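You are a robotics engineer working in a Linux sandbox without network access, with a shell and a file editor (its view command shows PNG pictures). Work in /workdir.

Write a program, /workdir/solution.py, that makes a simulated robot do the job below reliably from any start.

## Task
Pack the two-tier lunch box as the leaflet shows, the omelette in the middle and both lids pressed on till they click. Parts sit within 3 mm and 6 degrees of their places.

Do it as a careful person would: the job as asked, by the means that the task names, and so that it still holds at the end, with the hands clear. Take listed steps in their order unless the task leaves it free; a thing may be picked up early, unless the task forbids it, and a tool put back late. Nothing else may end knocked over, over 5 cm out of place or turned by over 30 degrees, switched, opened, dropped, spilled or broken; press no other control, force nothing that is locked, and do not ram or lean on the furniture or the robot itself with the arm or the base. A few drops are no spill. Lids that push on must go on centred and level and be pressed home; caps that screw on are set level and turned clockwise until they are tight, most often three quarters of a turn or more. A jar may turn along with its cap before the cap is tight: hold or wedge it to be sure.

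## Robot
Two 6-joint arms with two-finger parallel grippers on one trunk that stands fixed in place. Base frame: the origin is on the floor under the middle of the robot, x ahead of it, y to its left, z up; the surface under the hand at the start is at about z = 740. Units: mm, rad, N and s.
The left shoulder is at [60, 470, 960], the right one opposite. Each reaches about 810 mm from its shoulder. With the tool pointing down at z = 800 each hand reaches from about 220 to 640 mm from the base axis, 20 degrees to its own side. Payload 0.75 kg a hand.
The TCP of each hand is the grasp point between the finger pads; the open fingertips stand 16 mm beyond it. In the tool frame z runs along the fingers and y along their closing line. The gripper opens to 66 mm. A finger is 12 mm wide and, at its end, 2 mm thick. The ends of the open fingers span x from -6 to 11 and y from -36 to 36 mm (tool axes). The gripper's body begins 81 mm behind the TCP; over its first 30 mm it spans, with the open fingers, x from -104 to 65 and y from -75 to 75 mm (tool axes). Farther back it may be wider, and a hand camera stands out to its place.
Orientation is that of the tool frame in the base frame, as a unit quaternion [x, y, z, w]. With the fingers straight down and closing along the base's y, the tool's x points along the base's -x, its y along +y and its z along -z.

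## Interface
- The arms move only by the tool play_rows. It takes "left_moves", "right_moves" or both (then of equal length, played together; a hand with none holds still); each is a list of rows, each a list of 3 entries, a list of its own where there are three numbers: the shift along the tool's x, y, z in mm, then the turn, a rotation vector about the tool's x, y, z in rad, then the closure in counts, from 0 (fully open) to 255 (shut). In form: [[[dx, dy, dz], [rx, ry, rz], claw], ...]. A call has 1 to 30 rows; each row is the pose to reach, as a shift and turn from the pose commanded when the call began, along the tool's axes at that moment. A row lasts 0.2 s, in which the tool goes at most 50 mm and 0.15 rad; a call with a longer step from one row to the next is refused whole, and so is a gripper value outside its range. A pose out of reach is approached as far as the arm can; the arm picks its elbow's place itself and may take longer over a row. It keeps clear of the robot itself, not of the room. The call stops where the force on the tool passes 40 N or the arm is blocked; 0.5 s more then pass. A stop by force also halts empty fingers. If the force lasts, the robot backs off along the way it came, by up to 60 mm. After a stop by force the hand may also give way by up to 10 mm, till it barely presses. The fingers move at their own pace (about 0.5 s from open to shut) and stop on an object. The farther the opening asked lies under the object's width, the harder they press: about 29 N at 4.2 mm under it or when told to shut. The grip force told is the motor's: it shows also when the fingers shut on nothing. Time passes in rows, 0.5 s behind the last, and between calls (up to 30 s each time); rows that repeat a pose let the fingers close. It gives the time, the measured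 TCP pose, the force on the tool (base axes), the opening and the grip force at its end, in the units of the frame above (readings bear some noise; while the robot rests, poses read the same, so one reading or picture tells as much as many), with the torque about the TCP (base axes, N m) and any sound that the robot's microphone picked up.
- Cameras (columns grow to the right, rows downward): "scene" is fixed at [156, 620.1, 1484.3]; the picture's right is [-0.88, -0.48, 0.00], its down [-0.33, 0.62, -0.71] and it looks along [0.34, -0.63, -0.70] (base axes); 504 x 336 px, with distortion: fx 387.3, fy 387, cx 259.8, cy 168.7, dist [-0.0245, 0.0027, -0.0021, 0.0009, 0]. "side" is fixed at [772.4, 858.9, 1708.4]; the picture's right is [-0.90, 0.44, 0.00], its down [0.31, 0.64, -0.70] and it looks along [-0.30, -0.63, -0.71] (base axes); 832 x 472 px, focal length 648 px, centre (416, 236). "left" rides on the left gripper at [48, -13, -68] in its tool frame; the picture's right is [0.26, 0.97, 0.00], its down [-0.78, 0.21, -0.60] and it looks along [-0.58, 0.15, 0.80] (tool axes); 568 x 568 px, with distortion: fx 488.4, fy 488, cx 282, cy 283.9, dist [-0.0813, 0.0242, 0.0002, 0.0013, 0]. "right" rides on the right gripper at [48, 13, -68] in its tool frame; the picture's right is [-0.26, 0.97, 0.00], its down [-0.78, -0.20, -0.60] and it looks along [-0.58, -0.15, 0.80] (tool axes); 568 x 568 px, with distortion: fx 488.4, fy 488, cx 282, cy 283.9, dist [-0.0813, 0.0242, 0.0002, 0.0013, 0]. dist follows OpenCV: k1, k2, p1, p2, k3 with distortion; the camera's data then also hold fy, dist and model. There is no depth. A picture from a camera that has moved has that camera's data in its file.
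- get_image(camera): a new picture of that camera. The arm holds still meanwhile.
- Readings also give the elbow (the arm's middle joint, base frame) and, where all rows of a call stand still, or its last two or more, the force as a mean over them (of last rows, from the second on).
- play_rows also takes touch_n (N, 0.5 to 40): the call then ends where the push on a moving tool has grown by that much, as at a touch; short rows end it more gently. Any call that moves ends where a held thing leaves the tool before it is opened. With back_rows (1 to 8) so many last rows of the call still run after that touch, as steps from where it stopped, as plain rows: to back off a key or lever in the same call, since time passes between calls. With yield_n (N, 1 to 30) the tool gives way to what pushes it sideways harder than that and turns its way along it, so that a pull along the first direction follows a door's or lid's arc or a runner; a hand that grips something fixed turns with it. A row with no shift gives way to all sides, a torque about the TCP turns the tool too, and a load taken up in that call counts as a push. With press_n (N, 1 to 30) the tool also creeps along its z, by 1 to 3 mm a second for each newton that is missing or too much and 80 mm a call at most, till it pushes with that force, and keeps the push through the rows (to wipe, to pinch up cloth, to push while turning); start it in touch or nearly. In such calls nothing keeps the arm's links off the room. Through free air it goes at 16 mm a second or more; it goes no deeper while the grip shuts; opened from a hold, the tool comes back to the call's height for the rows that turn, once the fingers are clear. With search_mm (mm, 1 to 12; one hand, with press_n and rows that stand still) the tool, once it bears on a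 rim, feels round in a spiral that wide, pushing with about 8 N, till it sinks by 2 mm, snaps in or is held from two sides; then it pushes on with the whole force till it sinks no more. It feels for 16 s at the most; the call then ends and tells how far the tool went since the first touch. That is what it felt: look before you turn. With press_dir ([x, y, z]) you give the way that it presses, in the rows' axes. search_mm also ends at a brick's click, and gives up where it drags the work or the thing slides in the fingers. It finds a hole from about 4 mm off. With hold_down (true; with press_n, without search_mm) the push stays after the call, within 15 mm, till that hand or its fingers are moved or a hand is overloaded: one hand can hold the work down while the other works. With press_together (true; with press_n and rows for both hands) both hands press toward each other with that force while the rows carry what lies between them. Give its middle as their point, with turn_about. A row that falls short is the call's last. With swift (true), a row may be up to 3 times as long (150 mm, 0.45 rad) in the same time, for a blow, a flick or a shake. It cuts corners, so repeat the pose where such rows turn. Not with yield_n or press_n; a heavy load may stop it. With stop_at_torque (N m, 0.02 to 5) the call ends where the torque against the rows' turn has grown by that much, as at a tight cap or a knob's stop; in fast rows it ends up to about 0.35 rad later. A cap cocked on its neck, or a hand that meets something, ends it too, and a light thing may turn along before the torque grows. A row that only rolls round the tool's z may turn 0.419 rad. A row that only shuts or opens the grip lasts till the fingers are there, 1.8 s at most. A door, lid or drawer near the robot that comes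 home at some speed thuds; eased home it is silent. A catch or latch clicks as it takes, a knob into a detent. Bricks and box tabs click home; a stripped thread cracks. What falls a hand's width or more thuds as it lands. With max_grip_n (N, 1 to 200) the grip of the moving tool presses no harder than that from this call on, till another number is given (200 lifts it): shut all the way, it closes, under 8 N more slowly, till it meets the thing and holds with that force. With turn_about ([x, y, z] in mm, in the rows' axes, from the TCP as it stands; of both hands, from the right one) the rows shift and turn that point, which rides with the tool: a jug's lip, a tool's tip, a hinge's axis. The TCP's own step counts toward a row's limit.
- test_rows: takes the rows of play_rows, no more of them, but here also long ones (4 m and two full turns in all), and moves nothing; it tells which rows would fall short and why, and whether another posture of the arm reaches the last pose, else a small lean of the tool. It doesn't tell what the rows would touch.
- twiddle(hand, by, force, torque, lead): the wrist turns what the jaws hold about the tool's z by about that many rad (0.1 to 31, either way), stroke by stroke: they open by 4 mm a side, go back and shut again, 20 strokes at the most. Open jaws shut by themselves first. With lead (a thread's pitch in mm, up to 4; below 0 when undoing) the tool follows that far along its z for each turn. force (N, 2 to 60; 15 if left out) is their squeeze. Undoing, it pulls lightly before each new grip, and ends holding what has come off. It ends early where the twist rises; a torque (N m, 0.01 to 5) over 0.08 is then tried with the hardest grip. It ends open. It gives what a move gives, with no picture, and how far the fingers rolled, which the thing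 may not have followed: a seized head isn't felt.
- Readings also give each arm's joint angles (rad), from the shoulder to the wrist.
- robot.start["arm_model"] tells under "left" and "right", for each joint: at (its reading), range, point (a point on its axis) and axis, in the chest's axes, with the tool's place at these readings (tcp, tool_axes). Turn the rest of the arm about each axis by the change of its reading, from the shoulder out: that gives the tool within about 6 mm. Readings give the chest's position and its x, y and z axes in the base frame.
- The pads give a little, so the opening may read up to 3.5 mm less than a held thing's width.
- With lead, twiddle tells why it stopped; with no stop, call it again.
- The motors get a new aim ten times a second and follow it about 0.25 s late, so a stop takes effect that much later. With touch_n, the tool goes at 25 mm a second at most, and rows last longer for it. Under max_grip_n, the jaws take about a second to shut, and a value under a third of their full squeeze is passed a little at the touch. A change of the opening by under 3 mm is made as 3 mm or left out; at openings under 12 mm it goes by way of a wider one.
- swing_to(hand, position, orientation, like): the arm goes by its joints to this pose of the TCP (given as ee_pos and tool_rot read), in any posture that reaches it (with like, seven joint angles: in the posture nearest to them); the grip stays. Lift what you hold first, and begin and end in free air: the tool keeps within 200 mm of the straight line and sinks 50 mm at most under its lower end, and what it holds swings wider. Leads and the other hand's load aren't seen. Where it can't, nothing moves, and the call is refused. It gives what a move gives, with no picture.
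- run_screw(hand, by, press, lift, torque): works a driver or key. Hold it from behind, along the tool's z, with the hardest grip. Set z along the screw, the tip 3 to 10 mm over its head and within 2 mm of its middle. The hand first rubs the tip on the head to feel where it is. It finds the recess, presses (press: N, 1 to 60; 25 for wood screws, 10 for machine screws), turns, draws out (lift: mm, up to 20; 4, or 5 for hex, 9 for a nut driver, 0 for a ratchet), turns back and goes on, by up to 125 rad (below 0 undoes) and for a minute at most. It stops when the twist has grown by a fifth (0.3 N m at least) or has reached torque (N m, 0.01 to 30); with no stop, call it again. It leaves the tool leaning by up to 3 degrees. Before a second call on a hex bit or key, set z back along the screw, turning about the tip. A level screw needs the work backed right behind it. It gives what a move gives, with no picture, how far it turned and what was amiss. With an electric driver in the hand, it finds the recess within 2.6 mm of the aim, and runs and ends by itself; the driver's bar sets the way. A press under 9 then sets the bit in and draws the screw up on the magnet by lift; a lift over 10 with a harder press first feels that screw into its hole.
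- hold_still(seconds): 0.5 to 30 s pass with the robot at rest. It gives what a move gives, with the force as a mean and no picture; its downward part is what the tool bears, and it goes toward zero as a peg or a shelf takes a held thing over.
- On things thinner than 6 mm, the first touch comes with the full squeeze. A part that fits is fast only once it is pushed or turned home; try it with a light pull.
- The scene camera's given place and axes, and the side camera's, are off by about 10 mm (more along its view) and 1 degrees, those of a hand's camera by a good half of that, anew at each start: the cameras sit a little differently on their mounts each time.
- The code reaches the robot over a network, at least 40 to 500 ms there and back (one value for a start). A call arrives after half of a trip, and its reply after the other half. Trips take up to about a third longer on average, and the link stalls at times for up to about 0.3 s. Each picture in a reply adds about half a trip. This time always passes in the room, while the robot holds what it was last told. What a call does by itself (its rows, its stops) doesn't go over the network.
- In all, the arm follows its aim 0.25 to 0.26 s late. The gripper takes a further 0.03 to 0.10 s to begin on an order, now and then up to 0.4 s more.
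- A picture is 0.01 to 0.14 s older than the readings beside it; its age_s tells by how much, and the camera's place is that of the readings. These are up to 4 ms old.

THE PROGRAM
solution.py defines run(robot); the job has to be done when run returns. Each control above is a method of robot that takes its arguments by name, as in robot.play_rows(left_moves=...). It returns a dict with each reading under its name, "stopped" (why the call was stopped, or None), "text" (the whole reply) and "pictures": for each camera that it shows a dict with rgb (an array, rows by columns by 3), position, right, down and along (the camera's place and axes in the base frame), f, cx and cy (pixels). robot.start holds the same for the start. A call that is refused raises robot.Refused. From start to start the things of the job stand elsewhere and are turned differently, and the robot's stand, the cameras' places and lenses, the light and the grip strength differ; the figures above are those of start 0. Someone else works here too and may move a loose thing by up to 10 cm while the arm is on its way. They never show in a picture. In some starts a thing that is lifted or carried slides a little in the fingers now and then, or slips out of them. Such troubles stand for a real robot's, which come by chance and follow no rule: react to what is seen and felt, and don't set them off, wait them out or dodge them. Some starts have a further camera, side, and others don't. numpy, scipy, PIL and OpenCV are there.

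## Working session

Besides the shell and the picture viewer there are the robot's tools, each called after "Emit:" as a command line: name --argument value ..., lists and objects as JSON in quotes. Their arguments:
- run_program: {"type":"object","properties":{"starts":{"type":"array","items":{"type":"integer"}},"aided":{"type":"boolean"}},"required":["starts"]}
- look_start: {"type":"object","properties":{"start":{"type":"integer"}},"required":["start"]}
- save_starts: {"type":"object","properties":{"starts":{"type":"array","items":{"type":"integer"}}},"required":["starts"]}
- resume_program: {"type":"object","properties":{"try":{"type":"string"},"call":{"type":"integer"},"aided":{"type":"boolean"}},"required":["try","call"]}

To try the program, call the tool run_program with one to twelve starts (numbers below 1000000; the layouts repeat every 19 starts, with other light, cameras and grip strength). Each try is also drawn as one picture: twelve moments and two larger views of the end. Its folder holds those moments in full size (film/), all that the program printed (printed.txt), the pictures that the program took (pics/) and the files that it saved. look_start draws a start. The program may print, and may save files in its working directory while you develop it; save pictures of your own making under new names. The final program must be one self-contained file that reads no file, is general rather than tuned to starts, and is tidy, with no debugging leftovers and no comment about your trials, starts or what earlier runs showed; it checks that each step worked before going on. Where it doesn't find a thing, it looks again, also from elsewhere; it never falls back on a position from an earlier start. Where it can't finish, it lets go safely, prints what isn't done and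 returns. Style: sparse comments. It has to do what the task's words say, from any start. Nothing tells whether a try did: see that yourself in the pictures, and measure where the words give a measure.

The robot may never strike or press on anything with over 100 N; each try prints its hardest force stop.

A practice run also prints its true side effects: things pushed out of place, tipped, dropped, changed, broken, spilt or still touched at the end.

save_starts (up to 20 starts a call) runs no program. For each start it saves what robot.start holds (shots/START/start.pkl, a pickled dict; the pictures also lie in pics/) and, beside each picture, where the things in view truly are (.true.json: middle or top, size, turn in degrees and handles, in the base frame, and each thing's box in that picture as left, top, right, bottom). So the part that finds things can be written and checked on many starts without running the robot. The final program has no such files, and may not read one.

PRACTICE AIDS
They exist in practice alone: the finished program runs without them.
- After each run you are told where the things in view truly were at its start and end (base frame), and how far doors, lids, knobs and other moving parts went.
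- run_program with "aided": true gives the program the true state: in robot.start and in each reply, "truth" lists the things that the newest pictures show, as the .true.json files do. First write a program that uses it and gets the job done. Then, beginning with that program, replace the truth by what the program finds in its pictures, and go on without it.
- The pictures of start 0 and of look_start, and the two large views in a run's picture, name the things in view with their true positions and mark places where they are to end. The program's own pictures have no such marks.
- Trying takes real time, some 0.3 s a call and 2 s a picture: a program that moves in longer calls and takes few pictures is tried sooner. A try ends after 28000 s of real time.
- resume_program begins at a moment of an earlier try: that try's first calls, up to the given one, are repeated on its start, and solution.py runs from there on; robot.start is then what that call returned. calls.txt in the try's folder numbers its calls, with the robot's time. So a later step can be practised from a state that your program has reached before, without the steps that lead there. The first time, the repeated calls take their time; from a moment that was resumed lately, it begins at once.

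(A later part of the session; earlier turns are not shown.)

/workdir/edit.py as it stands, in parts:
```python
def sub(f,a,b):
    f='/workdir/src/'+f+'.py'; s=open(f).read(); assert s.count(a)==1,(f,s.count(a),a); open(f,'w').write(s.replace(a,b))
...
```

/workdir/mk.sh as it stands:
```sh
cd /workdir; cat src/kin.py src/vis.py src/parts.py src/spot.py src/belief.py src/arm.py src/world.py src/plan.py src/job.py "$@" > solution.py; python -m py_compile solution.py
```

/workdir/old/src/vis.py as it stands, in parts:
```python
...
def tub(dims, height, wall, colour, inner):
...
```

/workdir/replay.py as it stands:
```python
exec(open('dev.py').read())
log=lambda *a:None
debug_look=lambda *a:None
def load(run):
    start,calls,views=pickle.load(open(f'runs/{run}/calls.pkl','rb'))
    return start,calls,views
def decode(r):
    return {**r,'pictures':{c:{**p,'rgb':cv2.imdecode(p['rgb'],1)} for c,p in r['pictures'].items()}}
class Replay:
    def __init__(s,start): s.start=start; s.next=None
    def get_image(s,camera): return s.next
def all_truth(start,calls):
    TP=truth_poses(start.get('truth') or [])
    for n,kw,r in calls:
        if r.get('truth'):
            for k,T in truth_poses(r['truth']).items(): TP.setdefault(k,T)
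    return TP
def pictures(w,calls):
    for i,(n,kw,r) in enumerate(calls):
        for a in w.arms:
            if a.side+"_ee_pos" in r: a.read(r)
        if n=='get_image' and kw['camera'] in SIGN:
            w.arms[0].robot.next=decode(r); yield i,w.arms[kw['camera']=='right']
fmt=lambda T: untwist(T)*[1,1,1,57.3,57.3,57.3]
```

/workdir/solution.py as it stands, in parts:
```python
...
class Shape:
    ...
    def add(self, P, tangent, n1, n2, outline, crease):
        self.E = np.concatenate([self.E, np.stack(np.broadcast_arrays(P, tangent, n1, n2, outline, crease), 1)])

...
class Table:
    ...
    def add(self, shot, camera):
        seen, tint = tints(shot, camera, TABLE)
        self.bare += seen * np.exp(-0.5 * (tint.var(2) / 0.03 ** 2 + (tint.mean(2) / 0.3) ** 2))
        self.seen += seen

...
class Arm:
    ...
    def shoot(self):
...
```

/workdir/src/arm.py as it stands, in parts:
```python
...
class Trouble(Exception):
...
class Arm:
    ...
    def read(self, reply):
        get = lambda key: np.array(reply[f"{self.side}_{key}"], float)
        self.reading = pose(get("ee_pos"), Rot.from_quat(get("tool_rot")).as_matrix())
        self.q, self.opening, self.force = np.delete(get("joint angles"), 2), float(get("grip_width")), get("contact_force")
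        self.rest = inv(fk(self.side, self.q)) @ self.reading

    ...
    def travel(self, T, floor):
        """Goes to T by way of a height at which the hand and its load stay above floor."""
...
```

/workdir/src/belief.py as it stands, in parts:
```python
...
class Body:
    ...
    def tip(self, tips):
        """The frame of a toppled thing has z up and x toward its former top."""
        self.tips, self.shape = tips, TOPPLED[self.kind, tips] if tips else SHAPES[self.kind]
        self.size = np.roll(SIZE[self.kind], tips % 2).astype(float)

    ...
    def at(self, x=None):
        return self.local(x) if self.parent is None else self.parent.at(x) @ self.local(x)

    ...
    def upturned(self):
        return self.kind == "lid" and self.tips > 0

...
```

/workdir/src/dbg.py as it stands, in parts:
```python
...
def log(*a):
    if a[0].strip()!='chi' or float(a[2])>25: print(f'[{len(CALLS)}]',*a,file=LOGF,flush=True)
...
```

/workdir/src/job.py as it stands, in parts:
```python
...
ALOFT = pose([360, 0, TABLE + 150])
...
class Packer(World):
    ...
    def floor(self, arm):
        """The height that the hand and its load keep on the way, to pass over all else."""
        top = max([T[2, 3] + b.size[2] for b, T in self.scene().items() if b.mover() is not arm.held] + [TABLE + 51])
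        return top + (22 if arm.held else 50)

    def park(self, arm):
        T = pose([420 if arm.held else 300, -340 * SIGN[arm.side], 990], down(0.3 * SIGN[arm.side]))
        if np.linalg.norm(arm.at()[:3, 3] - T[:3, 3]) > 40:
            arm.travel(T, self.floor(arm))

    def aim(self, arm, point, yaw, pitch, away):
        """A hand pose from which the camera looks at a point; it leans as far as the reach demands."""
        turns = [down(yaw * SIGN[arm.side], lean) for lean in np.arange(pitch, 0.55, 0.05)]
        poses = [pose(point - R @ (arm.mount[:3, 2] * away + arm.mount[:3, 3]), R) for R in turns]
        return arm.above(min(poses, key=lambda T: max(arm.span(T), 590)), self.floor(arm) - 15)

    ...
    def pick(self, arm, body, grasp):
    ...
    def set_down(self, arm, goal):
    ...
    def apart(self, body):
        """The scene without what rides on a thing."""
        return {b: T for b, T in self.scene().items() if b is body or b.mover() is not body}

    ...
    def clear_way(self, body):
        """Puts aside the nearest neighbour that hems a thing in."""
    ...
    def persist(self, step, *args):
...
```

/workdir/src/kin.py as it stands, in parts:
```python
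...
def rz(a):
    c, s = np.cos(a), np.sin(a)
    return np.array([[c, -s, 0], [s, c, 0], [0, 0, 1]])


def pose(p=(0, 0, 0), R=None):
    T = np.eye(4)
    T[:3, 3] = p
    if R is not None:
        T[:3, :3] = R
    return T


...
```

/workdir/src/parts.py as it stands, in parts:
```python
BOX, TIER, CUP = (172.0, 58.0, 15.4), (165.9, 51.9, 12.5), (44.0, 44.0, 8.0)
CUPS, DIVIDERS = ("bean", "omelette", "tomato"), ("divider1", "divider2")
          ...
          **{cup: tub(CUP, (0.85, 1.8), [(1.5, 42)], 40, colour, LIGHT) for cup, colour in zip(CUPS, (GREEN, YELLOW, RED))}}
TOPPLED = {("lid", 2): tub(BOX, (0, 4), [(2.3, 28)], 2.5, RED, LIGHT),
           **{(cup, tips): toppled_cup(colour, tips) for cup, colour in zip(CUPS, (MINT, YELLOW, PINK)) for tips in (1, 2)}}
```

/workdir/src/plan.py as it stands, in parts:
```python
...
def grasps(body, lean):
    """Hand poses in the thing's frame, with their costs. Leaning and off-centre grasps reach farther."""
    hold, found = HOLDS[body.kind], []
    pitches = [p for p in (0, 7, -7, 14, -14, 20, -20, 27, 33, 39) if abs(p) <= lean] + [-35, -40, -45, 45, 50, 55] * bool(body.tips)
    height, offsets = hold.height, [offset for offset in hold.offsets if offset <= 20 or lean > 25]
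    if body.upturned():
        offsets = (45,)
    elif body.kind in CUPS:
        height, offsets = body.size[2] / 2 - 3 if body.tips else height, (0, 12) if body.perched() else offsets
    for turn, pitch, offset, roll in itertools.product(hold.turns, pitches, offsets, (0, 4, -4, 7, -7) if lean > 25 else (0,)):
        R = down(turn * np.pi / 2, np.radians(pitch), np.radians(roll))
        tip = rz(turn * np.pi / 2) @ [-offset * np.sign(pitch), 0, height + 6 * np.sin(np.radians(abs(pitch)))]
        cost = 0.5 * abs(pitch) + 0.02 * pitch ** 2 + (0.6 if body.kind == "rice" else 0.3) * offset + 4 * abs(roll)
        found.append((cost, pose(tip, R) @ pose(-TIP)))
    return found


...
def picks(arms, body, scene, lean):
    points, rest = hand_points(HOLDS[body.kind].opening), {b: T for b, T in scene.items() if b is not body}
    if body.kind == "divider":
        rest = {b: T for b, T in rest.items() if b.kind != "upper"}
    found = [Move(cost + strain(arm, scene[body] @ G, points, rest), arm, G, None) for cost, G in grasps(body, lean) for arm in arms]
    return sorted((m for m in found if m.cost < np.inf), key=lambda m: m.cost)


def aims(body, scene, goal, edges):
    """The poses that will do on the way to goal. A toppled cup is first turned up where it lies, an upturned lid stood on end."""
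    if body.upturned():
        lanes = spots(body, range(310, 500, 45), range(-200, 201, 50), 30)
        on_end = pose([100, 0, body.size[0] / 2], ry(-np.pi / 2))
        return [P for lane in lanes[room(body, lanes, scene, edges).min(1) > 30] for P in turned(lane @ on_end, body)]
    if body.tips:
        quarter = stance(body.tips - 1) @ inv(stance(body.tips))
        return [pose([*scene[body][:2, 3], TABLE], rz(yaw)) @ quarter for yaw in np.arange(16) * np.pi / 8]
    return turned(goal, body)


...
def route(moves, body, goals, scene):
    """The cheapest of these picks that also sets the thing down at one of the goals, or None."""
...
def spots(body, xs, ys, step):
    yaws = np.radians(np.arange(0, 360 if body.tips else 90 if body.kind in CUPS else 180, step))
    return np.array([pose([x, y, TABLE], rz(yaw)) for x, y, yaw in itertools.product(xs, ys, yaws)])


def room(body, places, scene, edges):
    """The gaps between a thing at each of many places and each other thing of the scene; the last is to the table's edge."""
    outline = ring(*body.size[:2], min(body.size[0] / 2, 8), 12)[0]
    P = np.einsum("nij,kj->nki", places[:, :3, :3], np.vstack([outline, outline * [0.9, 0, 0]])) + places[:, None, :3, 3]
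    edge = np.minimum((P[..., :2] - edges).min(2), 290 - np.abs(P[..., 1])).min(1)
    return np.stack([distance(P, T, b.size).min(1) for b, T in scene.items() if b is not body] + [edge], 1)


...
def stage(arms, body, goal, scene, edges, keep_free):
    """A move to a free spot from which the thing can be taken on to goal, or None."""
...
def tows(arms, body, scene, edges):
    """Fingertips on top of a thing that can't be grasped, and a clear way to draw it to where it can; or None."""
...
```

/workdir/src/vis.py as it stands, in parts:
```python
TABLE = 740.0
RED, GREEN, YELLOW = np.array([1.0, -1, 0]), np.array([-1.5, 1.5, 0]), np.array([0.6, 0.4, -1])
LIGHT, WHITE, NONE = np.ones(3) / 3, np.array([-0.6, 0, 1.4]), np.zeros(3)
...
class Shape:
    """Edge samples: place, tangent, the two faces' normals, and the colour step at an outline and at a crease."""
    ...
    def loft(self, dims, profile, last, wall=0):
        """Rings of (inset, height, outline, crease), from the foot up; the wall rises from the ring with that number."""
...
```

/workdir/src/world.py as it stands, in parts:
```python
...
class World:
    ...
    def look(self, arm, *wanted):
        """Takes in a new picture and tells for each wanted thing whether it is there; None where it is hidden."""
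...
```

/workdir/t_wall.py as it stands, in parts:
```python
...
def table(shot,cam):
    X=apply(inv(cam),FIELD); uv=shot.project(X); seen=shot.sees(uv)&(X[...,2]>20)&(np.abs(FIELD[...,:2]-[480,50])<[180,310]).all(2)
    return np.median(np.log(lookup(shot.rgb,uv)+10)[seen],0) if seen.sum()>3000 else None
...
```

```bash
cd /workdir && cat > t_flip2.py <<'EOF'
exec(open('replay.py').read())
for _f in ('plan',): exec(compile(open(f'/workdir/src/{_f}.py').read(),_f+'.py','exec'))
start,calls,views=load('023_start33'); w=World(Replay(start)); lid=w.things['lid']; lid.tip(2); lid.merit=1
rice=w.things['rice']; rack=w.things['rack']; edges=(230.,-300.); ALOFT=pose([360,0,890])
rng=np.random.default_rng(int(sys.argv[1]))
n=0
while n<int(sys.argv[2]):
    scene={lid:pose([rng.uniform(280,620),rng.uniform(-260,260),TABLE],rz(rng.uniform(-3.14,3.14))),
           rice:pose([rng.uniform(310,390),rng.uniform(-40,40),TABLE],rz(rng.uniform(-3.14,3.14))),
           rack:pose([rng.uniform(300,560),rng.uniform(-260,260),TABLE],rz(rng.uniform(-3.14,3.14)))}
    if room(lid,scene[lid][None],scene,edges).min()<3 or room(rice,scene[rice][None],{rice:scene[rice],rack:scene[rack]},edges).min()<30: continue
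    scene[w.things['upper']]=scene[rice]@pose([0,0,55])
    n+=1
    t=time.time(); goals=aims(lid,scene,ALOFT,edges); mv=picks(w.arms,lid,scene,20); m=route(mv,lid,goals,scene); how='direct'
    if not m: m=stage(w.arms,lid,ALOFT,scene,edges,{}); how='stage'
    if not m: m=route(picks(w.arms,lid,scene,40),lid,goals,scene); how='lean40'
    if not m: m=tows(w.arms,lid,scene,edges); how='tow'
    if not m: how='NONE'
    f=lambda b: fmt(scene[b])[[0,1,5]].round().tolist()
    print(how,f(lid),f(rice),f(rack),len(goals),len(mv),m and (m.arm.side,round(m.cost)),'%.1fs'%(time.time()-t),flush=True)
EOF
export OMP_NUM_THREADS=1 OPENBLAS_NUM_THREADS=1; (python t_flip2.py 1 40 > flip2.txt 2>&1 &); sh mk.sh src/dbg.py; grep -n "CHAOS\|TROUBLE\|fetch\|aside\|gripped\|>>" runs/026_start8/log.txt | cut -c1-200 | head -30
```

```text
72:[20] CHAOS over
73:[20] fetch lid right 120.30374614966914 [  56.4   -0.    22.5 -159.7    0.    83.1]
79:[29]    gripped z 751.5 err [-0.1  0.5  0.6  0.3 -0.   0.3] F [-8.2 -0.5  3.1] open 57.4
82:[33]    >> stopped in row 20 (right hand): the held thing left the tool; the commanded pose is now the measured one ['stopped in row 20 (right hand): the held thing left the tool; the commanded pos
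83:[33] TROUBLE the right arm: stopped in row 20 (right hand): the held thing left the tool; the commanded pose is now the measured one
120:[54] CHAOS tips 2 [ 461.6 -189.1  740.     0.     0.    -2.2]
121:[54] aside lid right 19.08078110465014 [  3.   0.  22.   0. 180.   0.] [ 430. -120.  740.    0.    0.  135.]
127:[63]    gripped z 745.8 err [ 0.6 -0.4 -0.2  0.  -0.2  0. ] F [1.4 1.2 3.8] open 57.2
194:[92] aside bean right 1.2335608798703415 [   0.     3.    46.5  127.3 -127.3   -0. ] [310.    0.  740.    0.    0.  -22.5]
200:[100]    gripped z 770.0 err [ 0.1 -0.1 -0.5  0.1  0.  -0. ] F [-1.  -1.5  3.6] open 43.3
208:[113] TROUBLE the lid can't be reached
209:[115] TROUBLE the lid can't be reached
210:[117] TROUBLE the lid can't be reached
211:[119] TROUBLE the lid can't be reached
212:[121] TROUBLE the lid can't be reached
213:[123] TROUBLE the lid can't be reached
214:[125] TROUBLE the lid can't be reached
215:[127] TROUBLE the lid can't be reached
216:[129] TROUBLE the lid can't be reached
217:[129] CHAOS tips 2 [ 431.2 -117.6  740.     0.     0.   135. ]
218:[129] CHAOS tips 2 [ 431.2 -117.6  740.     0.     0.   135. ]
219:[129] TROUBLE the lid can't be reached
220:[131] TROUBLE the lid can't be reached
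221:[133] TROUBLE the lid can't be reached
222:[135] TROUBLE the lid can't be reached
223:[137] TROUBLE the lid can't be reached
224:[139] TROUBLE the lid can't be reached
225:[141] TROUBLE the lid can't be reached
226:[143] TROUBLE the lid can't be reached
227:[145] TROUBLE the lid can't be reached
```

Emit:
run_program --starts '[103]'

```text
start 103: the program ran to its end; ended at 776 s after 413 calls; force stops 0; side effects: none; picture: runs/027_start103/film.png
truly, at the start (base frame, mm): rice tier middle [505.0, -30.0, 761.0], turned 175.0 degrees; upper tier middle [423.0, 362.0, 756.0], turned -66.0 degrees; divider middle [385.0, 206.0, 770.0], turned 179.0 degrees; divider middle [384.0, 164.0, 770.0], turned 179.0 degrees; bean cup middle [305.0, -58.0, 761.0], turned 6.0 degrees; omelette cup middle [611.0, 70.0, 761.0], turned 142.0 degrees; tomato cup middle [366.0, 80.0, 761.0], turned 158.0 degrees; inner lid middle [499.0, 142.0, 749.0], turned 110.0 degrees; lunch box lid middle [499.0, -178.0, 754.0], turned -62.0 degrees; divider rack middle [385.0, 185.0, 751.0], turned -91.0 degrees
truly, at the end (base frame, mm): rice tier middle [363.0, 23.0, 761.0], turned 149.0 degrees; upper tier middle [363.0, 23.0, 802.0], turned -30.0 degrees; divider middle [340.0, 37.0, 811.0], turned 60.0 degrees; divider middle [386.0, 10.0, 811.0], turned 60.0 degrees; bean cup middle [410.0, -4.0, 811.0], turned 59.0 degrees; omelette cup middle [364.0, 23.0, 811.0], turned 150.0 degrees; tomato cup middle [318.0, 51.0, 811.0], turned 59.0 degrees; inner lid middle [363.0, 23.0, 785.0], turned 150.0 degrees; lunch box lid middle [363.0, 23.0, 825.0], turned -31.0 degrees; filter spout middle [375.0, 528.0, 811.0], turned -90.0 degrees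; divider rack middle [384.0, 186.0, 751.0], turned -91.0 degrees; brass flame ring middle [415.0, -530.0, 747.0], turned 90.0 degrees; filter housing middle [550.0, 575.0, 805.0], turned 90.0 degrees; burner head middle [415.0, -625.0, 755.0], turned 90.0 degrees; enamel drip dish middle [550.0, -585.0, 749.0], turned 90.0 degrees
The lunch box is packed.
```

```bash
cd /workdir && grep -n "TROUBLE\|fetch\|aside\|>>\|descent" runs/027_start103/log.txt | cut -c1-170; cat flip2.txt
```

```text
73:[20] aside tomato right 14.083589527928194 [  -0.    -1.    48.2 -119.8  119.8   14.7] [ 370. -140.  740.   -0.   -0.  -90.]
88:[44] fetch rice right 20.81957540193438 [ -1.    0.   37.7   0.  166.    0. ]
104:[68] fetch inner left 24.246133632231448 [  3.   0.  24.   0. 180.   0.]
130:[106]    >> None ['heard: snap']
139:[113] fetch upper left 20.971700980835504 [  3.   0.  30.   0. 180.   0.]
169:[146] fetch divider1 left 9.266297289669438 [   0.     3.    37.   127.3 -127.3   -0. ]
200:[179] fetch divider2 left 9.228122544165988 [   0.     3.    37.   127.3 -127.3   -0. ]
231:[212] fetch bean left 34.5880143157959 [ -0.   -1.   47.5 123.7 123.7  -7.6]
268:[261] aside omelette left 32.596440410028066 [ -4.6   0.   48.8   0.  153.    0. ] [510.  180.  740.    0.    0.  -22.5]
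282:[289] fetch omelette left 30.538439693253533 [  3.    0.   46.5   0.  180.    0. ]
318:[332] fetch tomato right 34.93950884144678 [   0.     3.    46.5  127.3 -127.3   -0. ]
355:[374] fetch lid right 18.75133161032637 [  3.   0.  22.   0. 180.   0.]
382:[404]    >> None ['heard: snap']
direct [374.0, -176.0, 169.0] [351.0, -31.0, 44.0] [502.0, 59.0, 150.0] 136 12 ('right', 82) 0.2s
direct [453.0, 6.0, 91.0] [322.0, 26.0, 66.0] [505.0, -160.0, 109.0] 180 18 ('left', 93) 0.3s
direct [525.0, 174.0, -78.0] [327.0, 11.0, 110.0] [551.0, -182.0, -6.0] 236 12 ('left', 88) 0.3s
stage [619.0, -134.0, -87.0] [316.0, -19.0, 95.0] [481.0, -193.0, -45.0] 228 0 ('right', 76) 1.3s
stage [538.0, 50.0, 150.0] [365.0, 0.0, -152.0] [427.0, -149.0, -132.0] 84 0 ('left', 88) 0.6s
direct [452.0, 148.0, -74.0] [372.0, 2.0, -126.0] [551.0, -51.0, -74.0] 116 9 ('left', 96) 0.1s
direct [568.0, -195.0, 84.0] [325.0, -9.0, -96.0] [519.0, -57.0, 171.0] 144 14 ('right', 95) 0.1s
direct [484.0, -125.0, -85.0] [333.0, -32.0, 87.0] [469.0, 55.0, -168.0] 116 17 ('right', 93) 0.2s
stage [581.0, -95.0, -172.0] [376.0, -35.0, -146.0] [550.0, 132.0, -58.0] 132 4 ('right', 22) 0.7s
direct [602.0, 77.0, 31.0] [315.0, -36.0, -104.0] [336.0, 252.0, -179.0] 316 1 ('right', 122) 0.1s
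direct [347.0, -133.0, -2.0] [352.0, -2.0, 15.0] [355.0, 145.0, -80.0] 156 14 ('right', 81) 0.3s
direct [596.0, 194.0, -131.0] [373.0, 14.0, -28.0] [307.0, -173.0, 90.0] 140 7 ('left', 93) 0.1s
direct [464.0, -2.0, -106.0] [345.0, 30.0, -42.0] [431.0, 224.0, -96.0] 168 12 ('right', 104) 0.3s
direct [527.0, -8.0, 103.0] [339.0, 3.0, -47.0] [525.0, 216.0, 47.0] 176 9 ('right', 84) 0.2s
direct [455.0, 151.0, 179.0] [348.0, -16.0, 29.0] [397.0, -199.0, 9.0] 128 13 ('left', 67) 0.1s
stage [569.0, 110.0, -108.0] [361.0, 26.0, 156.0] [342.0, 167.0, 99.0] 176 0 ('left', 67) 0.7s
stage [574.0, -184.0, 130.0] [345.0, -18.0, -56.0] [558.0, 237.0, -150.0] 204 8 ('right', 21) 0.7s
stage [437.0, 98.0, 130.0] [341.0, 17.0, 92.0] [320.0, -188.0, 90.0] 232 1 ('left', 44) 0.7s
direct [559.0, -137.0, 108.0] [361.0, 24.0, -36.0] [417.0, 221.0, -154.0] 136 8 ('right', 95) 0.2s
stage [542.0, -203.0, 160.0] [364.0, -35.0, 121.0] [553.0, 176.0, -176.0] 132 6 ('right', 16) 2.3s
stage [284.0, 72.0, -97.0] [386.0, -24.0, -66.0] [556.0, 10.0, 152.0] 108 6 ('left', 21) 0.9s
stage [607.0, 22.0, 168.0] [366.0, 4.0, -13.0] [421.0, 95.0, -96.0] 124 0 ('left', 96) 1.5s
stage [581.0, 81.0, 150.0] [338.0, -7.0, -47.0] [515.0, 236.0, 117.0] 204 3 ('left', 22) 8.7s
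direct [433.0, 171.0, 83.0] [352.0, -25.0, -94.0] [483.0, -157.0, 22.0] 128 16 ('left', 85) 0.2s
direct [571.0, 200.0, 20.0] [369.0, 15.0, 114.0] [372.0, -141.0, 89.0] 108 10 ('left', 84) 0.1s
tow [604.0, 96.0, 76.0] [390.0, -22.0, 37.0] [328.0, -176.0, 71.0] 148 0 ('left', 13) 0.1s
stage [548.0, 55.0, -105.0] [373.0, -3.0, 139.0] [473.0, -181.0, 92.0] 132 0 ('left', 52) 0.8s
direct [478.0, 22.0, -29.0] [363.0, -35.0, 1.0] [543.0, -153.0, -131.0] 188 1 ('left', 90) 0.1s
stage [476.0, 79.0, -32.0] [370.0, 3.0, 171.0] [522.0, -182.0, -143.0] 168 7 ('left', 25) 0.6s
stage [472.0, 125.0, 160.0] [329.0, -1.0, 91.0] [353.0, -212.0, -130.0] 240 8 ('left', 17) 0.8s
direct [577.0, -158.0, 173.0] [354.0, -25.0, -147.0] [318.0, 71.0, 46.0] 176 7 ('right', 85) 0.1s
tow [542.0, -39.0, 163.0] [380.0, -11.0, -50.0] [426.0, 240.0, -128.0] 88 0 ('right', 13) 0.4s
stage [521.0, -154.0, 161.0] [350.0, -4.0, -91.0] [439.0, 189.0, -154.0] 128 6 ('right', 16) 0.7s
direct [608.0, -132.0, -131.0] [370.0, 14.0, -19.0] [468.0, 231.0, 123.0] 148 8 ('right', 104) 0.2s
lean40 [614.0, -99.0, 87.0] [384.0, 22.0, 8.0] [440.0, -185.0, -42.0] 68 6 ('right', 178) 15.7s
tow [560.0, 94.0, 59.0] [365.0, -12.0, 173.0] [387.0, -163.0, 61.0] 152 0 ('left', 8) 0.1s
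direct [432.0, 171.0, -133.0] [379.0, -8.0, 127.0] [339.0, -235.0, -23.0] 144 16 ('left', 90) 0.2s
direct [513.0, 57.0, -105.0] [335.0, 5.0, -101.0] [538.0, -237.0, 135.0] 220 18 ('left', 85) 0.5s
stage [614.0, -44.0, 178.0] [359.0, 33.0, 28.0] [514.0, 168.0, -41.0] 212 0 ('right', 65) 0.9s
stage [608.0, 88.0, -13.0] [356.0, 28.0, 64.0] [333.0, -150.0, 141.0] 132 4 ('left', 44) 1.5s
```

```bash
cd /workdir && cat t_slips.py | head -30; grep -l "left the tool\|slipped" runs/*/printed.txt | wc -l; ls runs | wc -l; for f in $(grep -l "left the tool\|slipped" runs/*/printed.txt); do d=$(dirname $f); echo "$d: $(grep -c 'left the tool\|slipped' $f) $(tail -1 $f | cut -c1-60)"; done | tail -50
```

```text
import glob,re,collections
C=collections.Counter(); n=0; per=collections.Counter(); rows=[]
for f in sorted(glob.glob('runs/*/log.txt')):
    L=open(f).read().split('\n')
    if not any('fetch' in l for l in L): continue
    n+=1; cur=None; k=0
    for i,l in enumerate(L):
        m=re.search(r'\] (?:fetch|aside) (\w+)',l)
        if m: cur=m[1]; t0=i
        if 'TROUBLE' in l and ('left the tool' in l or 'slipped out' in l or "can't be seen in the hand" in l):
            k+=1; C[cur]+=1
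            held=sum('in hand' in x for x in L[t0:i])
            nxt=[x for x in L[i:i+400] if ' hunt ' in x or ' new ' in x][:1]
            rows.append((f[5:-8],cur,held,re.search(r'row \d+|slipped|seen',l)[0],'hunt' if nxt and 'hunt' in nxt[0] else ''))
    per[k]+=1
print(n,C,per)
print(collections.Counter((r[2],r[4]) for r in rows))
for r in rows:
    if r[4] or 'div' in r[1] or r[2]!=1: print(r)
28
146
runs/010_start39: 3 The lunch box is packed.
runs/010_start44: 3 The lunch box is packed.
runs/012_start50: 1 Not packed: omelette, tomato, lid.
runs/012_start56: 3 The lunch box is packed.
runs/012_start59: 1 Not packed: inner, upper, divider1, divider2, bean, omelette
runs/013_start61: 1 Not packed: omelette, tomato, lid.
runs/013_start64: 1 The lunch box is packed.
runs/015_start4: 1 Not packed: tomato, lid.
runs/015_start5: 1 Not packed: inner, upper, divider1, divider2, bean, omelette
runs/016_start2: 1 The lunch box is packed.
runs/016_start4: 2 The lunch box is packed.
runs/017_start80: 1 The lunch box is packed.
runs/018_start77: 1 The lunch box is packed.
runs/018_start79: 3 The lunch box is packed.
runs/018_start87: 3 The lunch box is packed.
runs/020_start4: 1 The lunch box is packed.
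runs/020_start77: 1 The lunch box is packed.
runs/020_start87: 1 The lunch box is packed.
runs/021_start10: 2 The lunch box is packed.
runs/021_start17: 2 The lunch box is packed.
runs/023_start35: 1 The lunch box is packed.
runs/024_start93: 1 The lunch box is packed.
runs/024_start94: 2 The lunch box is packed.
runs/024_start96: 1 The lunch box is packed.
runs/025_start102: 1 The lunch box is packed.
runs/025_start103: 1 Not packed: lid.
runs/025_start106: 2 The lunch box is packed.
runs/026_start8: 1 Not packed: test.
```

```bash
cd /workdir && python t_slips.py; ls runs/025_start103; sed -n 1,12p runs/025_start103/printed.txt | cut -c1-200; grep -n "left the tool" runs/025_start103/calls.txt | cut -c1-250
```

```text
103 Counter({'divider1': 10, 'bean': 8, 'inner': 7, 'tomato': 6, 'upper': 5, 'lid': 5, 'omelette': 4, 'divider2': 1}) Counter({0: 76, 1: 16, 3: 6, 2: 4, 4: 1})
Counter({(1, ''): 21, (4, ''): 11, (0, ''): 5, (1, 'hunt'): 5, (3, ''): 2, (2, ''): 1, (7, ''): 1})
('010_start44', 'inner', 0, 'row 15', '')
('012_start56', 'bean', 2, 'row 6', '')
('012_start56', 'tomato', 0, 'row 12', '')
('012_start56', 'tomato', 0, 'slipped', '')
('012_start59', 'inner', 3, 'row 6', '')
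('013_start63', 'divider1', 4, 'seen', '')
('013_start63', 'divider2', 4, 'seen', '')
('013_start65', 'divider1', 4, 'seen', '')
('013_start67', 'divider1', 4, 'seen', '')
('013_start67', 'divider1', 4, 'seen', '')
('013_start67', 'divider1', 7, 'seen', '')
('013_start68', 'divider1', 4, 'seen', '')
('013_start70', 'divider1', 4, 'seen', '')
('013_start70', 'divider1', 4, 'seen', '')
('013_start70', 'divider1', 4, 'seen', '')
('013_start70', 'divider1', 4, 'seen', '')
('015_start5', 'bean', 1, 'row 4', 'hunt')
('016_start4', 'bean', 1, 'row 10', 'hunt')
('016_start4', 'bean', 3, 'row 1', '')
('017_start80', 'tomato', 4, 'row 8', '')
('018_start77', 'tomato', 0, 'row 12', '')
('018_start79', 'bean', 1, 'row 5', 'hunt')
('018_start87', 'upper', 0, 'row 12', '')
('021_start17', 'bean', 1, 'row 6', 'hunt')
('026_start8', 'lid', 1, 'row 20', 'hunt')
calls.txt
film
film.png
pics
printed.txt
solution.py
Trouble: the right arm: stopped in row 6 (right hand): the held thing left the tool; the commanded pose is now the measured one.
Trouble: can't find the lid.
Trouble: can't find the lid.
Trouble: can't find the lid.
Trouble: can't find the lid.
Trouble: can't find the lid.
Trouble: can't find the lid.
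Trouble: can't find the lid.
Trouble: can't find the lid.
Not packed: lid.
```

```bash
cd /workdir && export OMP_NUM_THREADS=1 OPENBLAS_NUM_THREADS=1; cat replay.py | head -40; cat > t_flip3.py <<'EOF'
exec(open('replay.py').read())
for _f in ('plan',): exec(compile(open(f'/workdir/src/{_f}.py').read(),_f+'.py','exec'))
start,calls,views=load('026_start8'); w=World(Replay(start)); lid=w.things['lid']; lid.tip(2); lid.merit=1
ALOFT=pose([360,0,890])
for n in (54,92,113):
    v=[v for v in views if v[0]<=n][-1]
    scene={w.things[k]:T for k,T in v[5].items()}
    if n==54: scene[lid]=pose([430,-120,TABLE],rz(np.radians(135)))
    if lid not in scene: scene[lid]=pose([431,-117.6,TABLE],rz(np.radians(135)))
    print(n,{b.name:fmt(T)[[0,1,5]].round().tolist() for b,T in scene.items()})
    for edges in ((230.,-300.),(200,-330)):
        goals=aims(lid,scene,ALOFT,edges); mv=picks(w.arms,lid,scene,20); m=route(mv,lid,goals,scene)
        print(edges,len(goals),len(mv),m and (m.arm.side,m.cost))
EOF
python t_flip3.py; grep -n "site" runs/026_start8/log.txt | head -3; sed -n 128,135p runs/026_start8/log.txt | cut -c1-200
```

```text
exec(open('dev.py').read())
log=lambda *a:None
debug_look=lambda *a:None
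def load(run):
    start,calls,views=pickle.load(open(f'runs/{run}/calls.pkl','rb'))
    return start,calls,views
def decode(r):
    return {**r,'pictures':{c:{**p,'rgb':cv2.imdecode(p['rgb'],1)} for c,p in r['pictures'].items()}}
class Replay:
    def __init__(s,start): s.start=start; s.next=None
    def get_image(s,camera): return s.next
def all_truth(start,calls):
    TP=truth_poses(start.get('truth') or [])
    for n,kw,r in calls:
        if r.get('truth'):
            for k,T in truth_poses(r['truth']).items(): TP.setdefault(k,T)
    return TP
def pictures(w,calls):
    for i,(n,kw,r) in enumerate(calls):
        for a in w.arms:
            if a.side+"_ee_pos" in r: a.read(r)
        if n=='get_image' and kw['camera'] in SIGN:
            w.arms[0].robot.next=decode(r); yield i,w.arms[kw['camera']=='right']
fmt=lambda T: untwist(T)*[1,1,1,57.3,57.3,57.3]
54 {'rice': [505.0, -34.0, -5.0], 'inner': [499.0, 138.0, -70.0], 'upper': [424.0, 360.0, -66.0], 'rack': [385.0, 181.0, -91.0], 'divider1': [385.0, 160.0, -91.0], 'divider2': [386.0, 202.0, -91.0], 'bean': [305.0, -62.0, 6.0], 'omelette': [611.0, 66.0, -38.0], 'tomato': [366.0, 77.0, -22.0], 'lid': [430.0, -120.0, 135.0]}
(230.0, -300.0) 44 14 ('right', np.float64(92.73496090539989))
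(200, -330) 44 14 ('right', np.float64(92.73496090539989))
92 {'rice': [505.0, -34.0, -5.0], 'inner': [499.0, 138.0, -70.0], 'upper': [424.0, 359.0, -66.0], 'rack': [385.0, 181.0, -91.0], 'divider1': [385.0, 160.0, -91.0], 'divider2': [386.0, 202.0, -91.0], 'bean': [305.0, -61.0, 6.0], 'omelette': [611.0, 66.0, -38.0], 'tomato': [366.0, 77.0, -22.0], 'lid': [431.0, -118.0, 135.0]}
(230.0, -300.0) 44 14 ('right', np.float64(92.49213807689162))
(200, -330) 44 14 ('right', np.float64(92.49213807689162))
113 {'rice': [505.0, -34.0, -5.0], 'lid': [431.0, -118.0, 135.0], 'inner': [499.0, 138.0, -70.0], 'upper': [424.0, 359.0, -66.0], 'rack': [385.0, 181.0, -91.0], 'divider1': [385.0, 161.0, -91.0], 'divider2': [386.0, 203.0, -91.0], 'bean': [310.0, -0.0, -22.0], 'omelette': [611.0, 66.0, -38.0], 'tomato': [366.0, 77.0, -22.0]}
(230.0, -300.0) 68 14 ('right', np.float64(89.81626671197935))
(200, -330) 76 14 ('right', np.float64(89.81626671197935))
[65] look right lid*:0.58  | lid true [461.0, -186.0, 773.0] 178.0 tilt 180 d [-0.6 -3.9 -0.3]
[65]    in hand [  3.    0.   22.6  -0.1 179.9  -0.2] [ 0.  -0.   6.6]
[70] look right lid*:0.60 bean:0.70  | lid true [430.0, -115.0, 780.0] -45.0 tilt 179 d [ 0.  -5.  -0.3]
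[70]    in hand [  2.9   0.1  22.7  -0.1 179.9  -0.3] [-0.1 -0.   6.7]
[72]     settle 2 [[-0.0, 0.4, 1.1]]
[73]    down [[-0.0, -0.5, -0.2], [0.1, -0.5, -0.5], [-0.0, -1.0, 0.1], [0.1, -1.0, -0.2]]
[80]    spot rice [692. -99. -84.] 0.78 0.00 0.15 344
[80]    spot rice [509. -33.   0.] 0.75 0.61 0.61 364
```

View /workdir/runs/026_start8/film.png

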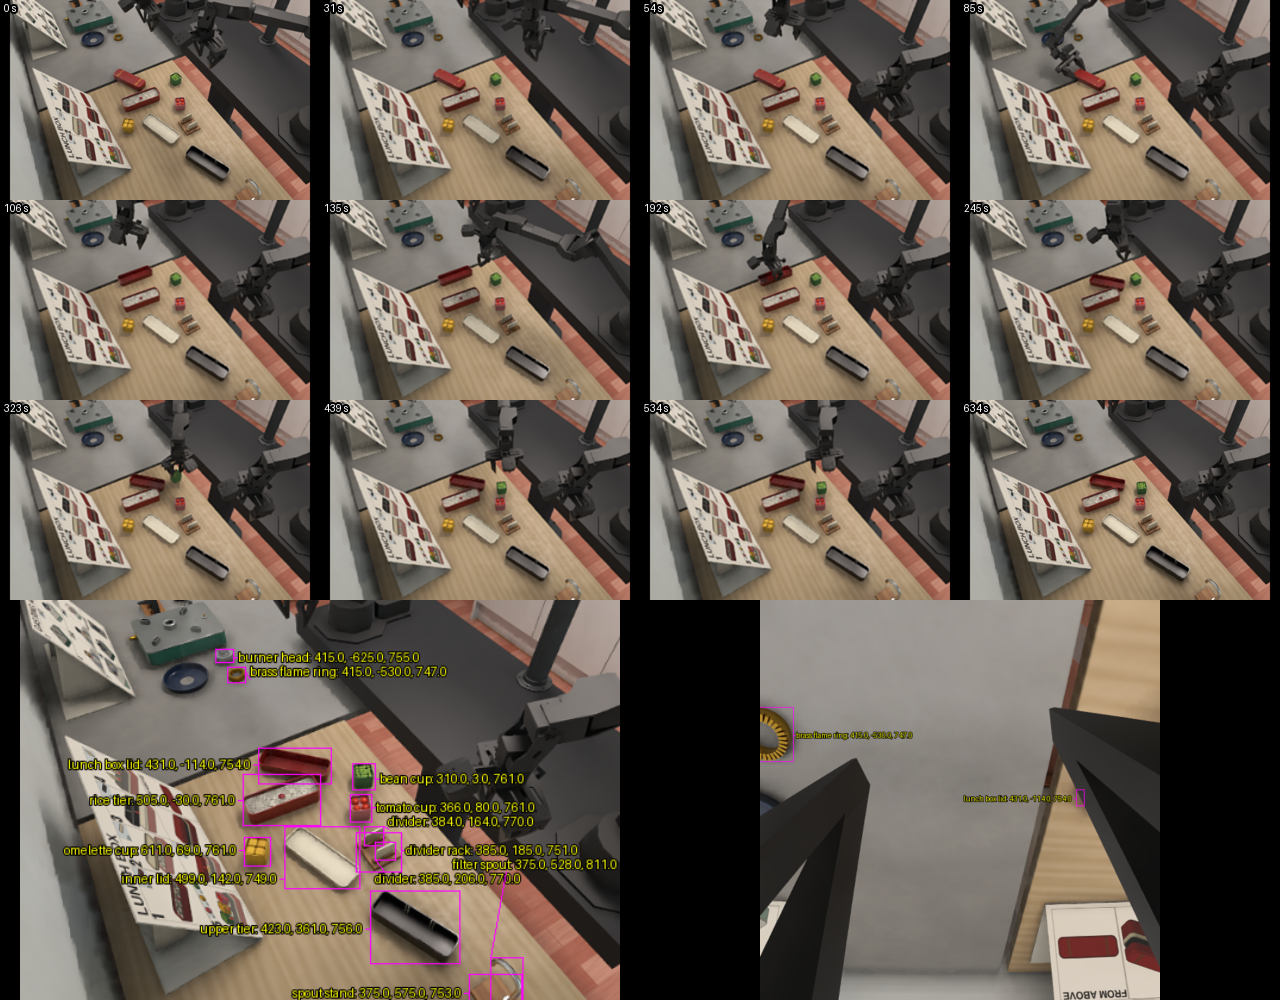

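```bash
cd /workdir && export OMP_NUM_THREADS=1 OPENBLAS_NUM_THREADS=1; diff <(sed -n '/^def aims/,/^def release/p' runs/026_start8/solution.py) <(sed -n '/^def aims/,/^def release/p' src/plan.py); sed -n 186,210p runs/026_start8/log.txt | cut -c1-200;  cat >> t_flip3.py <<'EOF'
V={v[0]:v for v in views}
for i,arm in pictures(w,calls[:114]):
    v=V.get(i+1)
    if v and v[2][2,3]>1020 and v[4]>65:
        shot=arm.shoot(); w.table.add(shot,v[2]); print(i,w.table.edges(),end='; ')
EOF
python t_flip3.py | tail -1
```

```text
[92]    hunt lid 5 0 0 0.17 [622.3 -30.1 804.2  19.7  17.7  14.1]
[92]    hunt lid 5 2 0 0.14 [622.2 -30.9 801.6  19.5  19.2  12.7]
[92]    hunt lid 6 0 0 0.30 [ 435.9 -118.7  737.3   -4.6  -16.4  134.1]
[92]    hunt lid 6 2 0 0.41 [ 435.9 -115.   744.9  -10.9  -23.   133.2]
[92]    hunt lid 7 0 0 0.29 [ 436.2 -119.4  737.    -6.1  -15.6  134.2]
[92]    hunt lid 7 2 0 0.30 [ 436.8 -118.7  751.4  -15.1  -36.2  130.8]
[92]    hunt lid 8 0 0 0.34 [ 426.1 -121.   750.4   19.3   43.6  130.1]
[92]    hunt lid 8 2 0 0.37 [ 424.  -124.3  752.5   19.7   44.8  129.4]
[92] aside bean right 1.2335608798703415 [   0.     3.    46.5  127.3 -127.3   -0. ] [310.    0.  740.    0.    0.  -22.5]
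[95] look right bean*:0.84 tomato:0.72 divider1:0.78 divider2:0.78  | bean true [305.0, -58.0, 761.0] 6.0 tilt 0 d [ 0.2 -3.2 -0. ]
[97] look right bean*:0.79 tomato:0.71  | bean true [305.0, -58.0, 761.0] 6.0 tilt 0 d [ 0.1 -3.3 -0. ]
[98]     settle 0 [[-0.1, 0.5, 0.6]]
[99]    down z 770.6 err [-0.   0.1  0.1  0.1  0.  -0. ] F [0.4 1.3 1.3] open 58.0
[99]     settle 0 [[-0.0, 0.1, 0.1]]
[100]    gripped z 770.0 err [ 0.1 -0.1 -0.5  0.1  0.  -0. ] F [-1.  -1.5  3.6] open 43.3
[102] look right bean*:0.75 tomato:0.67  | bean true [305.0, -60.0, 781.0] 6.0 tilt 0 d [-0.6 -2.7 -0.5]
[102]    in hand [   2.7    0.    46.2  127.5 -127.     0.2] [-0.  -0.3 30.2]
[106] look right bean*:0.81 tomato:0.74  | bean true [311.0, 3.0, 786.0] -22.0 tilt 0 d [-0.2 -3.2 -0.5]
[106]    in hand [   2.6    0.1   46.2 -127.5  127.1   -0.3] [ 0.  -0.3 30.2]
[107]     settle 1 [[-0.1, -0.7, -0.8]]
[108]    down [[0.4, -0.2, -0.2], [0.4, -0.2, -0.1], [0.4, -0.2, -0.2], [0.4, -0.2, -0.1]]
[113] look right bean*:0.85 tomato:0.78 divider1:0.84 rack:0.83 divider2:0.78 inner:0.92 upper:0.75  | bean true [310.0, 3.0, 761.0] -22.0 tilt 0 d [ 0.4 -3.3 -0. ]
[113] TROUBLE the lid can't be reached
[115] TROUBLE the lid can't be reached
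[117] TROUBLE the lid can't be reached
4 (np.float64(335.0), np.float64(15.0)); 6 (np.float64(335.0), np.float64(15.0)); 8 (np.float64(317.0), np.float64(-117.0)); 10 (np.float64(233.0), np.float64(-213.0)); 13 (np.float64(233.0), np.float64(-210.0)); 15 (np.float64(233.0), np.float64(-210.0)); 17 (np.float64(233.0), np.float64(-210.0)); 19 (np.float64(236.0), np.float64(-210.0)); 38 (np.float64(236.0), np.float64(-210.0)); 40 (np.float64(236.0), np.float64(-210.0)); 79 (np.float64(236.0), np.float64(-210.0)); 81 (np.float64(236.0), np.float64(-210.0)); 83 (np.float64(236.0), np.float64(-210.0)); 88 (np.float64(236.0), np.float64(-210.0)); 
```

```bash
cd /workdir && cp -r src old/src_v11 && cat edit.py && python - <<'EOF'
from edit import *
sub('belief','''return self.kind == "lid" and self.tips > 0''','''return self.kind not in CUPS and self.tips > 0''')
sub('plan','''        offsets = (45,)
''','''        height, offsets = min(height, body.size[2] / 2 - 6), (45,)
''')
sub('plan','''lanes = spots(body, range(310, 500, 45), range(-200, 201, 50), 30)''','''lanes = spots(body, range(310, 520, 30), range(-240, 241, 30), 22.5)''')
sub('plan','''edges).min(1) > 30] for P''','''edges).min(1) > 18] for P''')
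sub('parts','''TOPPLED = {("lid", 2): tub(BOX, (0, 4), [(2.3, 28)], 2.5, RED, LIGHT),
''','''TOPPLED = {("lid", 2): tub(BOX, (0, 4), [(2.3, 28)], 2.5, RED, LIGHT),
           ("upper", 2): Shape().loft(TIER, [(0, 0, -LIGHT, NONE), (0, 30.6, -LIGHT, NONE), (1.4, 32, -LIGHT, NONE)], (0, 1)),
           ("inner", 2): Shape().loft(BOX, [(0, 0, WHITE, NONE), (0, 12, WHITE, LIGHT)], (0, 1)),
''')
EOF
cat > src/exp10.py <<'EOF'


def work(s):
    s.persist(s.survey, 0.0, s.roots); s.persist(s.find)
    for name in ('inner','upper'):
        lid=s.things[name]; flipped=[]
        def over():
            if flipped: return
            for k in range(4):
                lid.tips=2; log('CHAOS over',name)
                scene=s.apart(lid); goals=aims(lid,scene,ALOFT,s.table.edges()); move=route(picks(s.arms,lid,scene,20),lid,goals,scene)
                if move: break
                move=stage(s.arms,lid,ALOFT,scene,s.table.edges(),{}); lid.tips=0
                if not move: s.clear_way(lid); continue
                s.pick(move.arm,lid,move.grasp); s.set_down(move.arm,move.goal)
            else: raise Trouble('no flip')
            log('fetch',name,move.arm.side,move.cost,fmt(move.grasp),fmt(move.goal))
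            s.pick(move.arm,lid,move.grasp); flipped.append(move); s.set_down(move.arm,move.goal)
        s.persist(over)
        log('CHAOS tips',lid.tips,fmt(lid.at())); print('after over',name,lid.tips)
        if flipped:
            arm=flipped[0].arm
            for yaw in (0,1.2):
                s.park(arm.mate); arm.claw=0.
                arm.travel(s.aim(arm,lid.at()[:3,3],yaw,0,200),s.floor(arm)); s.look(arm,lid); log('CHAOS closeup',name)
        s.persist(s.tidy)
        log('CHAOS tips',lid.tips,fmt(lid.at())); print('after tidy',name,lid.tips)
    for arm in s.arms: s.persist(s.retire,arm)
    return ['test']
Packer.work=work
EOF
sh mk.sh src/dbg.py src/exp10.py; sed -n '/^class Shape/,/^def prism/p' src/vis.py | head -90; grep -n "^RED\|^NONE\|WHITE *=\|LIGHT *=\|LIGHT," src/vis.py | head
```

```text
def sub(f,a,b):
    f='/workdir/src/'+f+'.py'; s=open(f).read(); assert s.count(a)==1,(f,s.count(a),a); open(f,'w').write(s.replace(a,b))
def between(f,a,b,new):
    f='/workdir/src/'+f+'.py'; s=open(f).read(); assert s.count(a)==1,(f,s.count(a),a); i=s.index(a); j=s.index(b,i+1) if b else len(s); open(f,'w').write(s[:i]+new+s[j:])
class Shape:
    """Edge samples: place, tangent, the two faces' normals, and the colour step at an outline and at a crease."""

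    def __init__(self):
        self.E, self.solids, self.hollow = np.zeros((0, 6, 3)), [], None

    def moved(self, T):
        """The shape at T, lit from above."""
        s = Shape()
        P, (tangent, n1, n2) = apply(T, self.E[:, 0]), self.E[:, 1:4].swapaxes(0, 1) @ T[:3, :3].T
        s.add(P, tangent, n1, n2, self.E[:, 4], LIGHT * np.round((n1 - n2)[:, 2:] * 0.8).clip(-1, 1))
        s.solids = [solid * [1, 1, 1, -1] @ inv(T) * [1, 1, 1, -1] for solid in self.solids]
        return s

    def add(self, P, tangent, n1, n2, outline, crease):
        self.E = np.concatenate([self.E, np.stack(np.broadcast_arrays(P, tangent, n1, n2, outline, crease), 1)])

    def line(self, a, b, n1, n2, outline, crease, step=1.5):
        a, b, n1, n2 = np.array([a, b, n1, n2], float)
        n = max(1, int(np.linalg.norm(b - a) / step))
        self.add(a + (np.arange(n)[:, None] + 0.5) / n * (b - a), unit(b - a), unit(n1), unit(n2), outline, crease)

    def loft(self, dims, profile, last, wall=0):
        """Rings of (inset, height, outline, crease), from the foot up; the wall rises from the ring with that number."""
        P, N = ring(*dims)
        runs = np.diff([p[:2] for p in profile], axis=0)
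        faces = [(0, -1)] + list(unit(runs[:, ::-1])) + [last]
        for k, (inset, z, outline, crease) in enumerate(profile):
            n1, n2 = (f[0] * N + f[1] * UP for f in sorted(faces[k:k + 2], key=lambda f: -f[1]))
            self.add(P - inset * N + z * UP, np.cross(UP, N), n1, n2, outline, crease)
        (inset, z0, outline, _), z1 = profile[wall], profile[wall + 1][1]
        half = np.array([dims[0] / 2 - dims[2], dims[1] / 2 - dims[2], 0])
        for a in (np.arange(48) + 0.5) * np.pi / 24:
            n, face = rz(a)[:, 0], [faces[wall + 1][0], 0, faces[wall + 1][1]]
            corner = np.sign(n) * half + dims[2] * n
            self.line(corner - inset * n + (z0 + 1) * UP, corner + (z1 - 1) * UP, rz(a - np.pi / 48) @ face,
                      rz(a + np.pi / 48) @ face, outline, NONE, 2.5)
        self.solids.append(prism(dims[0] - 2 * inset, dims[1] - 2 * inset, dims[2] - inset, z0, z1))
        return self

    def hides(self, eye, P, margin):
        hidden = np.zeros(len(P), bool)
        for solid in self.solids:
            hidden |= blocked(solid, eye, P, margin)
        if self.hollow is not None and eye[2] > self.hollow[-2, 3]:
            top, walls = self.hollow[-2, 3], self.hollow[:-2]
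            mouth = P + (eye - P) * ((top - P[:, 2]) / np.maximum(eye[2] - P[:, 2], 1e-6))[:, None]
            inside = [(Q @ walls[:, :3].T < walls[:, 3] - gap).all(1) for Q, gap in ((P, -1), (mouth, 0.5))]
            hidden &= ~(inside[0] & inside[1] & (P[:, 2] > -self.hollow[-1, 3])) & (P[:, 2] < top + 0.6)
        return hidden


class Shot:
    def __init__(self, pic):
        self.rgb = cv2.GaussianBlur(np.asarray(pic["rgb"], np.float32), (0, 0), 0.7)
        u, _, vt = np.linalg.svd(np.array([pic["right"], pic["down"], pic["along"]], float).T)
        self.given = pose(pic["position"], u @ vt)
        self.f = np.array([pic["f"], pic.get("fy") or pic["f"]])
        self.c = np.array([pic["cx"], pic["cy"]], float)
        self.dist = np.zeros(5)
        if pic.get("dist") is not None:
            self.dist[:len(pic["dist"])] = pic["dist"][:5]
        self.free = np.zeros(self.rgb.shape[:2], np.float32)
        self.free[3:-3, 3:-3] = 1
        self.slope = None

    def project(self, X):
        z = np.maximum(X[..., 2], 1.0)
        x, y = np.clip(X[..., 0] / z, -1.5, 1.5), np.clip(X[..., 1] / z, -1.5, 1.5)
        k1, k2, p1, p2, k3 = self.dist
        r2 = x * x + y * y
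        k = 1 + r2 * (k1 + r2 * (k2 + r2 * k3))
        return np.stack([x * k + 2 * p1 * x * y + p2 * (r2 + 2 * x * x),
                         y * k + 2 * p2 * x * y + p1 * (r2 + 2 * y * y)], -1) * self.f + self.c

    def sees(self, uv):
        return lookup(self.free, uv) > 0.99


Edges = namedtuple("Edges", "uv normal colour rows")
Match = namedtuple("Match", "score count shift pose info pull", defaults=(0.0, 0, np.zeros(6), None, None, None))


def trace(shot, T, shape, others=()):
    """The visible edge samples of a shape at T in the camera's frame, with their pixel motion per twist of the shape."""
    eye = inv(T)[:3, 3]
    E = shape.E
    ray = unit(E[:, 0] - eye)
    f1, f2 = -(ray * E[:, 2]).sum(1), -(ray * E[:, 3]).sum(1)
    outline = (f1 > 0) != (f2 > 0)
4:RED, GREEN, YELLOW = np.array([1.0, -1, 0]), np.array([-1.5, 1.5, 0]), np.array([0.6, 0.4, -1])
5:LIGHT, WHITE, NONE = np.ones(3) / 3, np.array([-0.6, 0, 1.4]), np.zeros(3)
```

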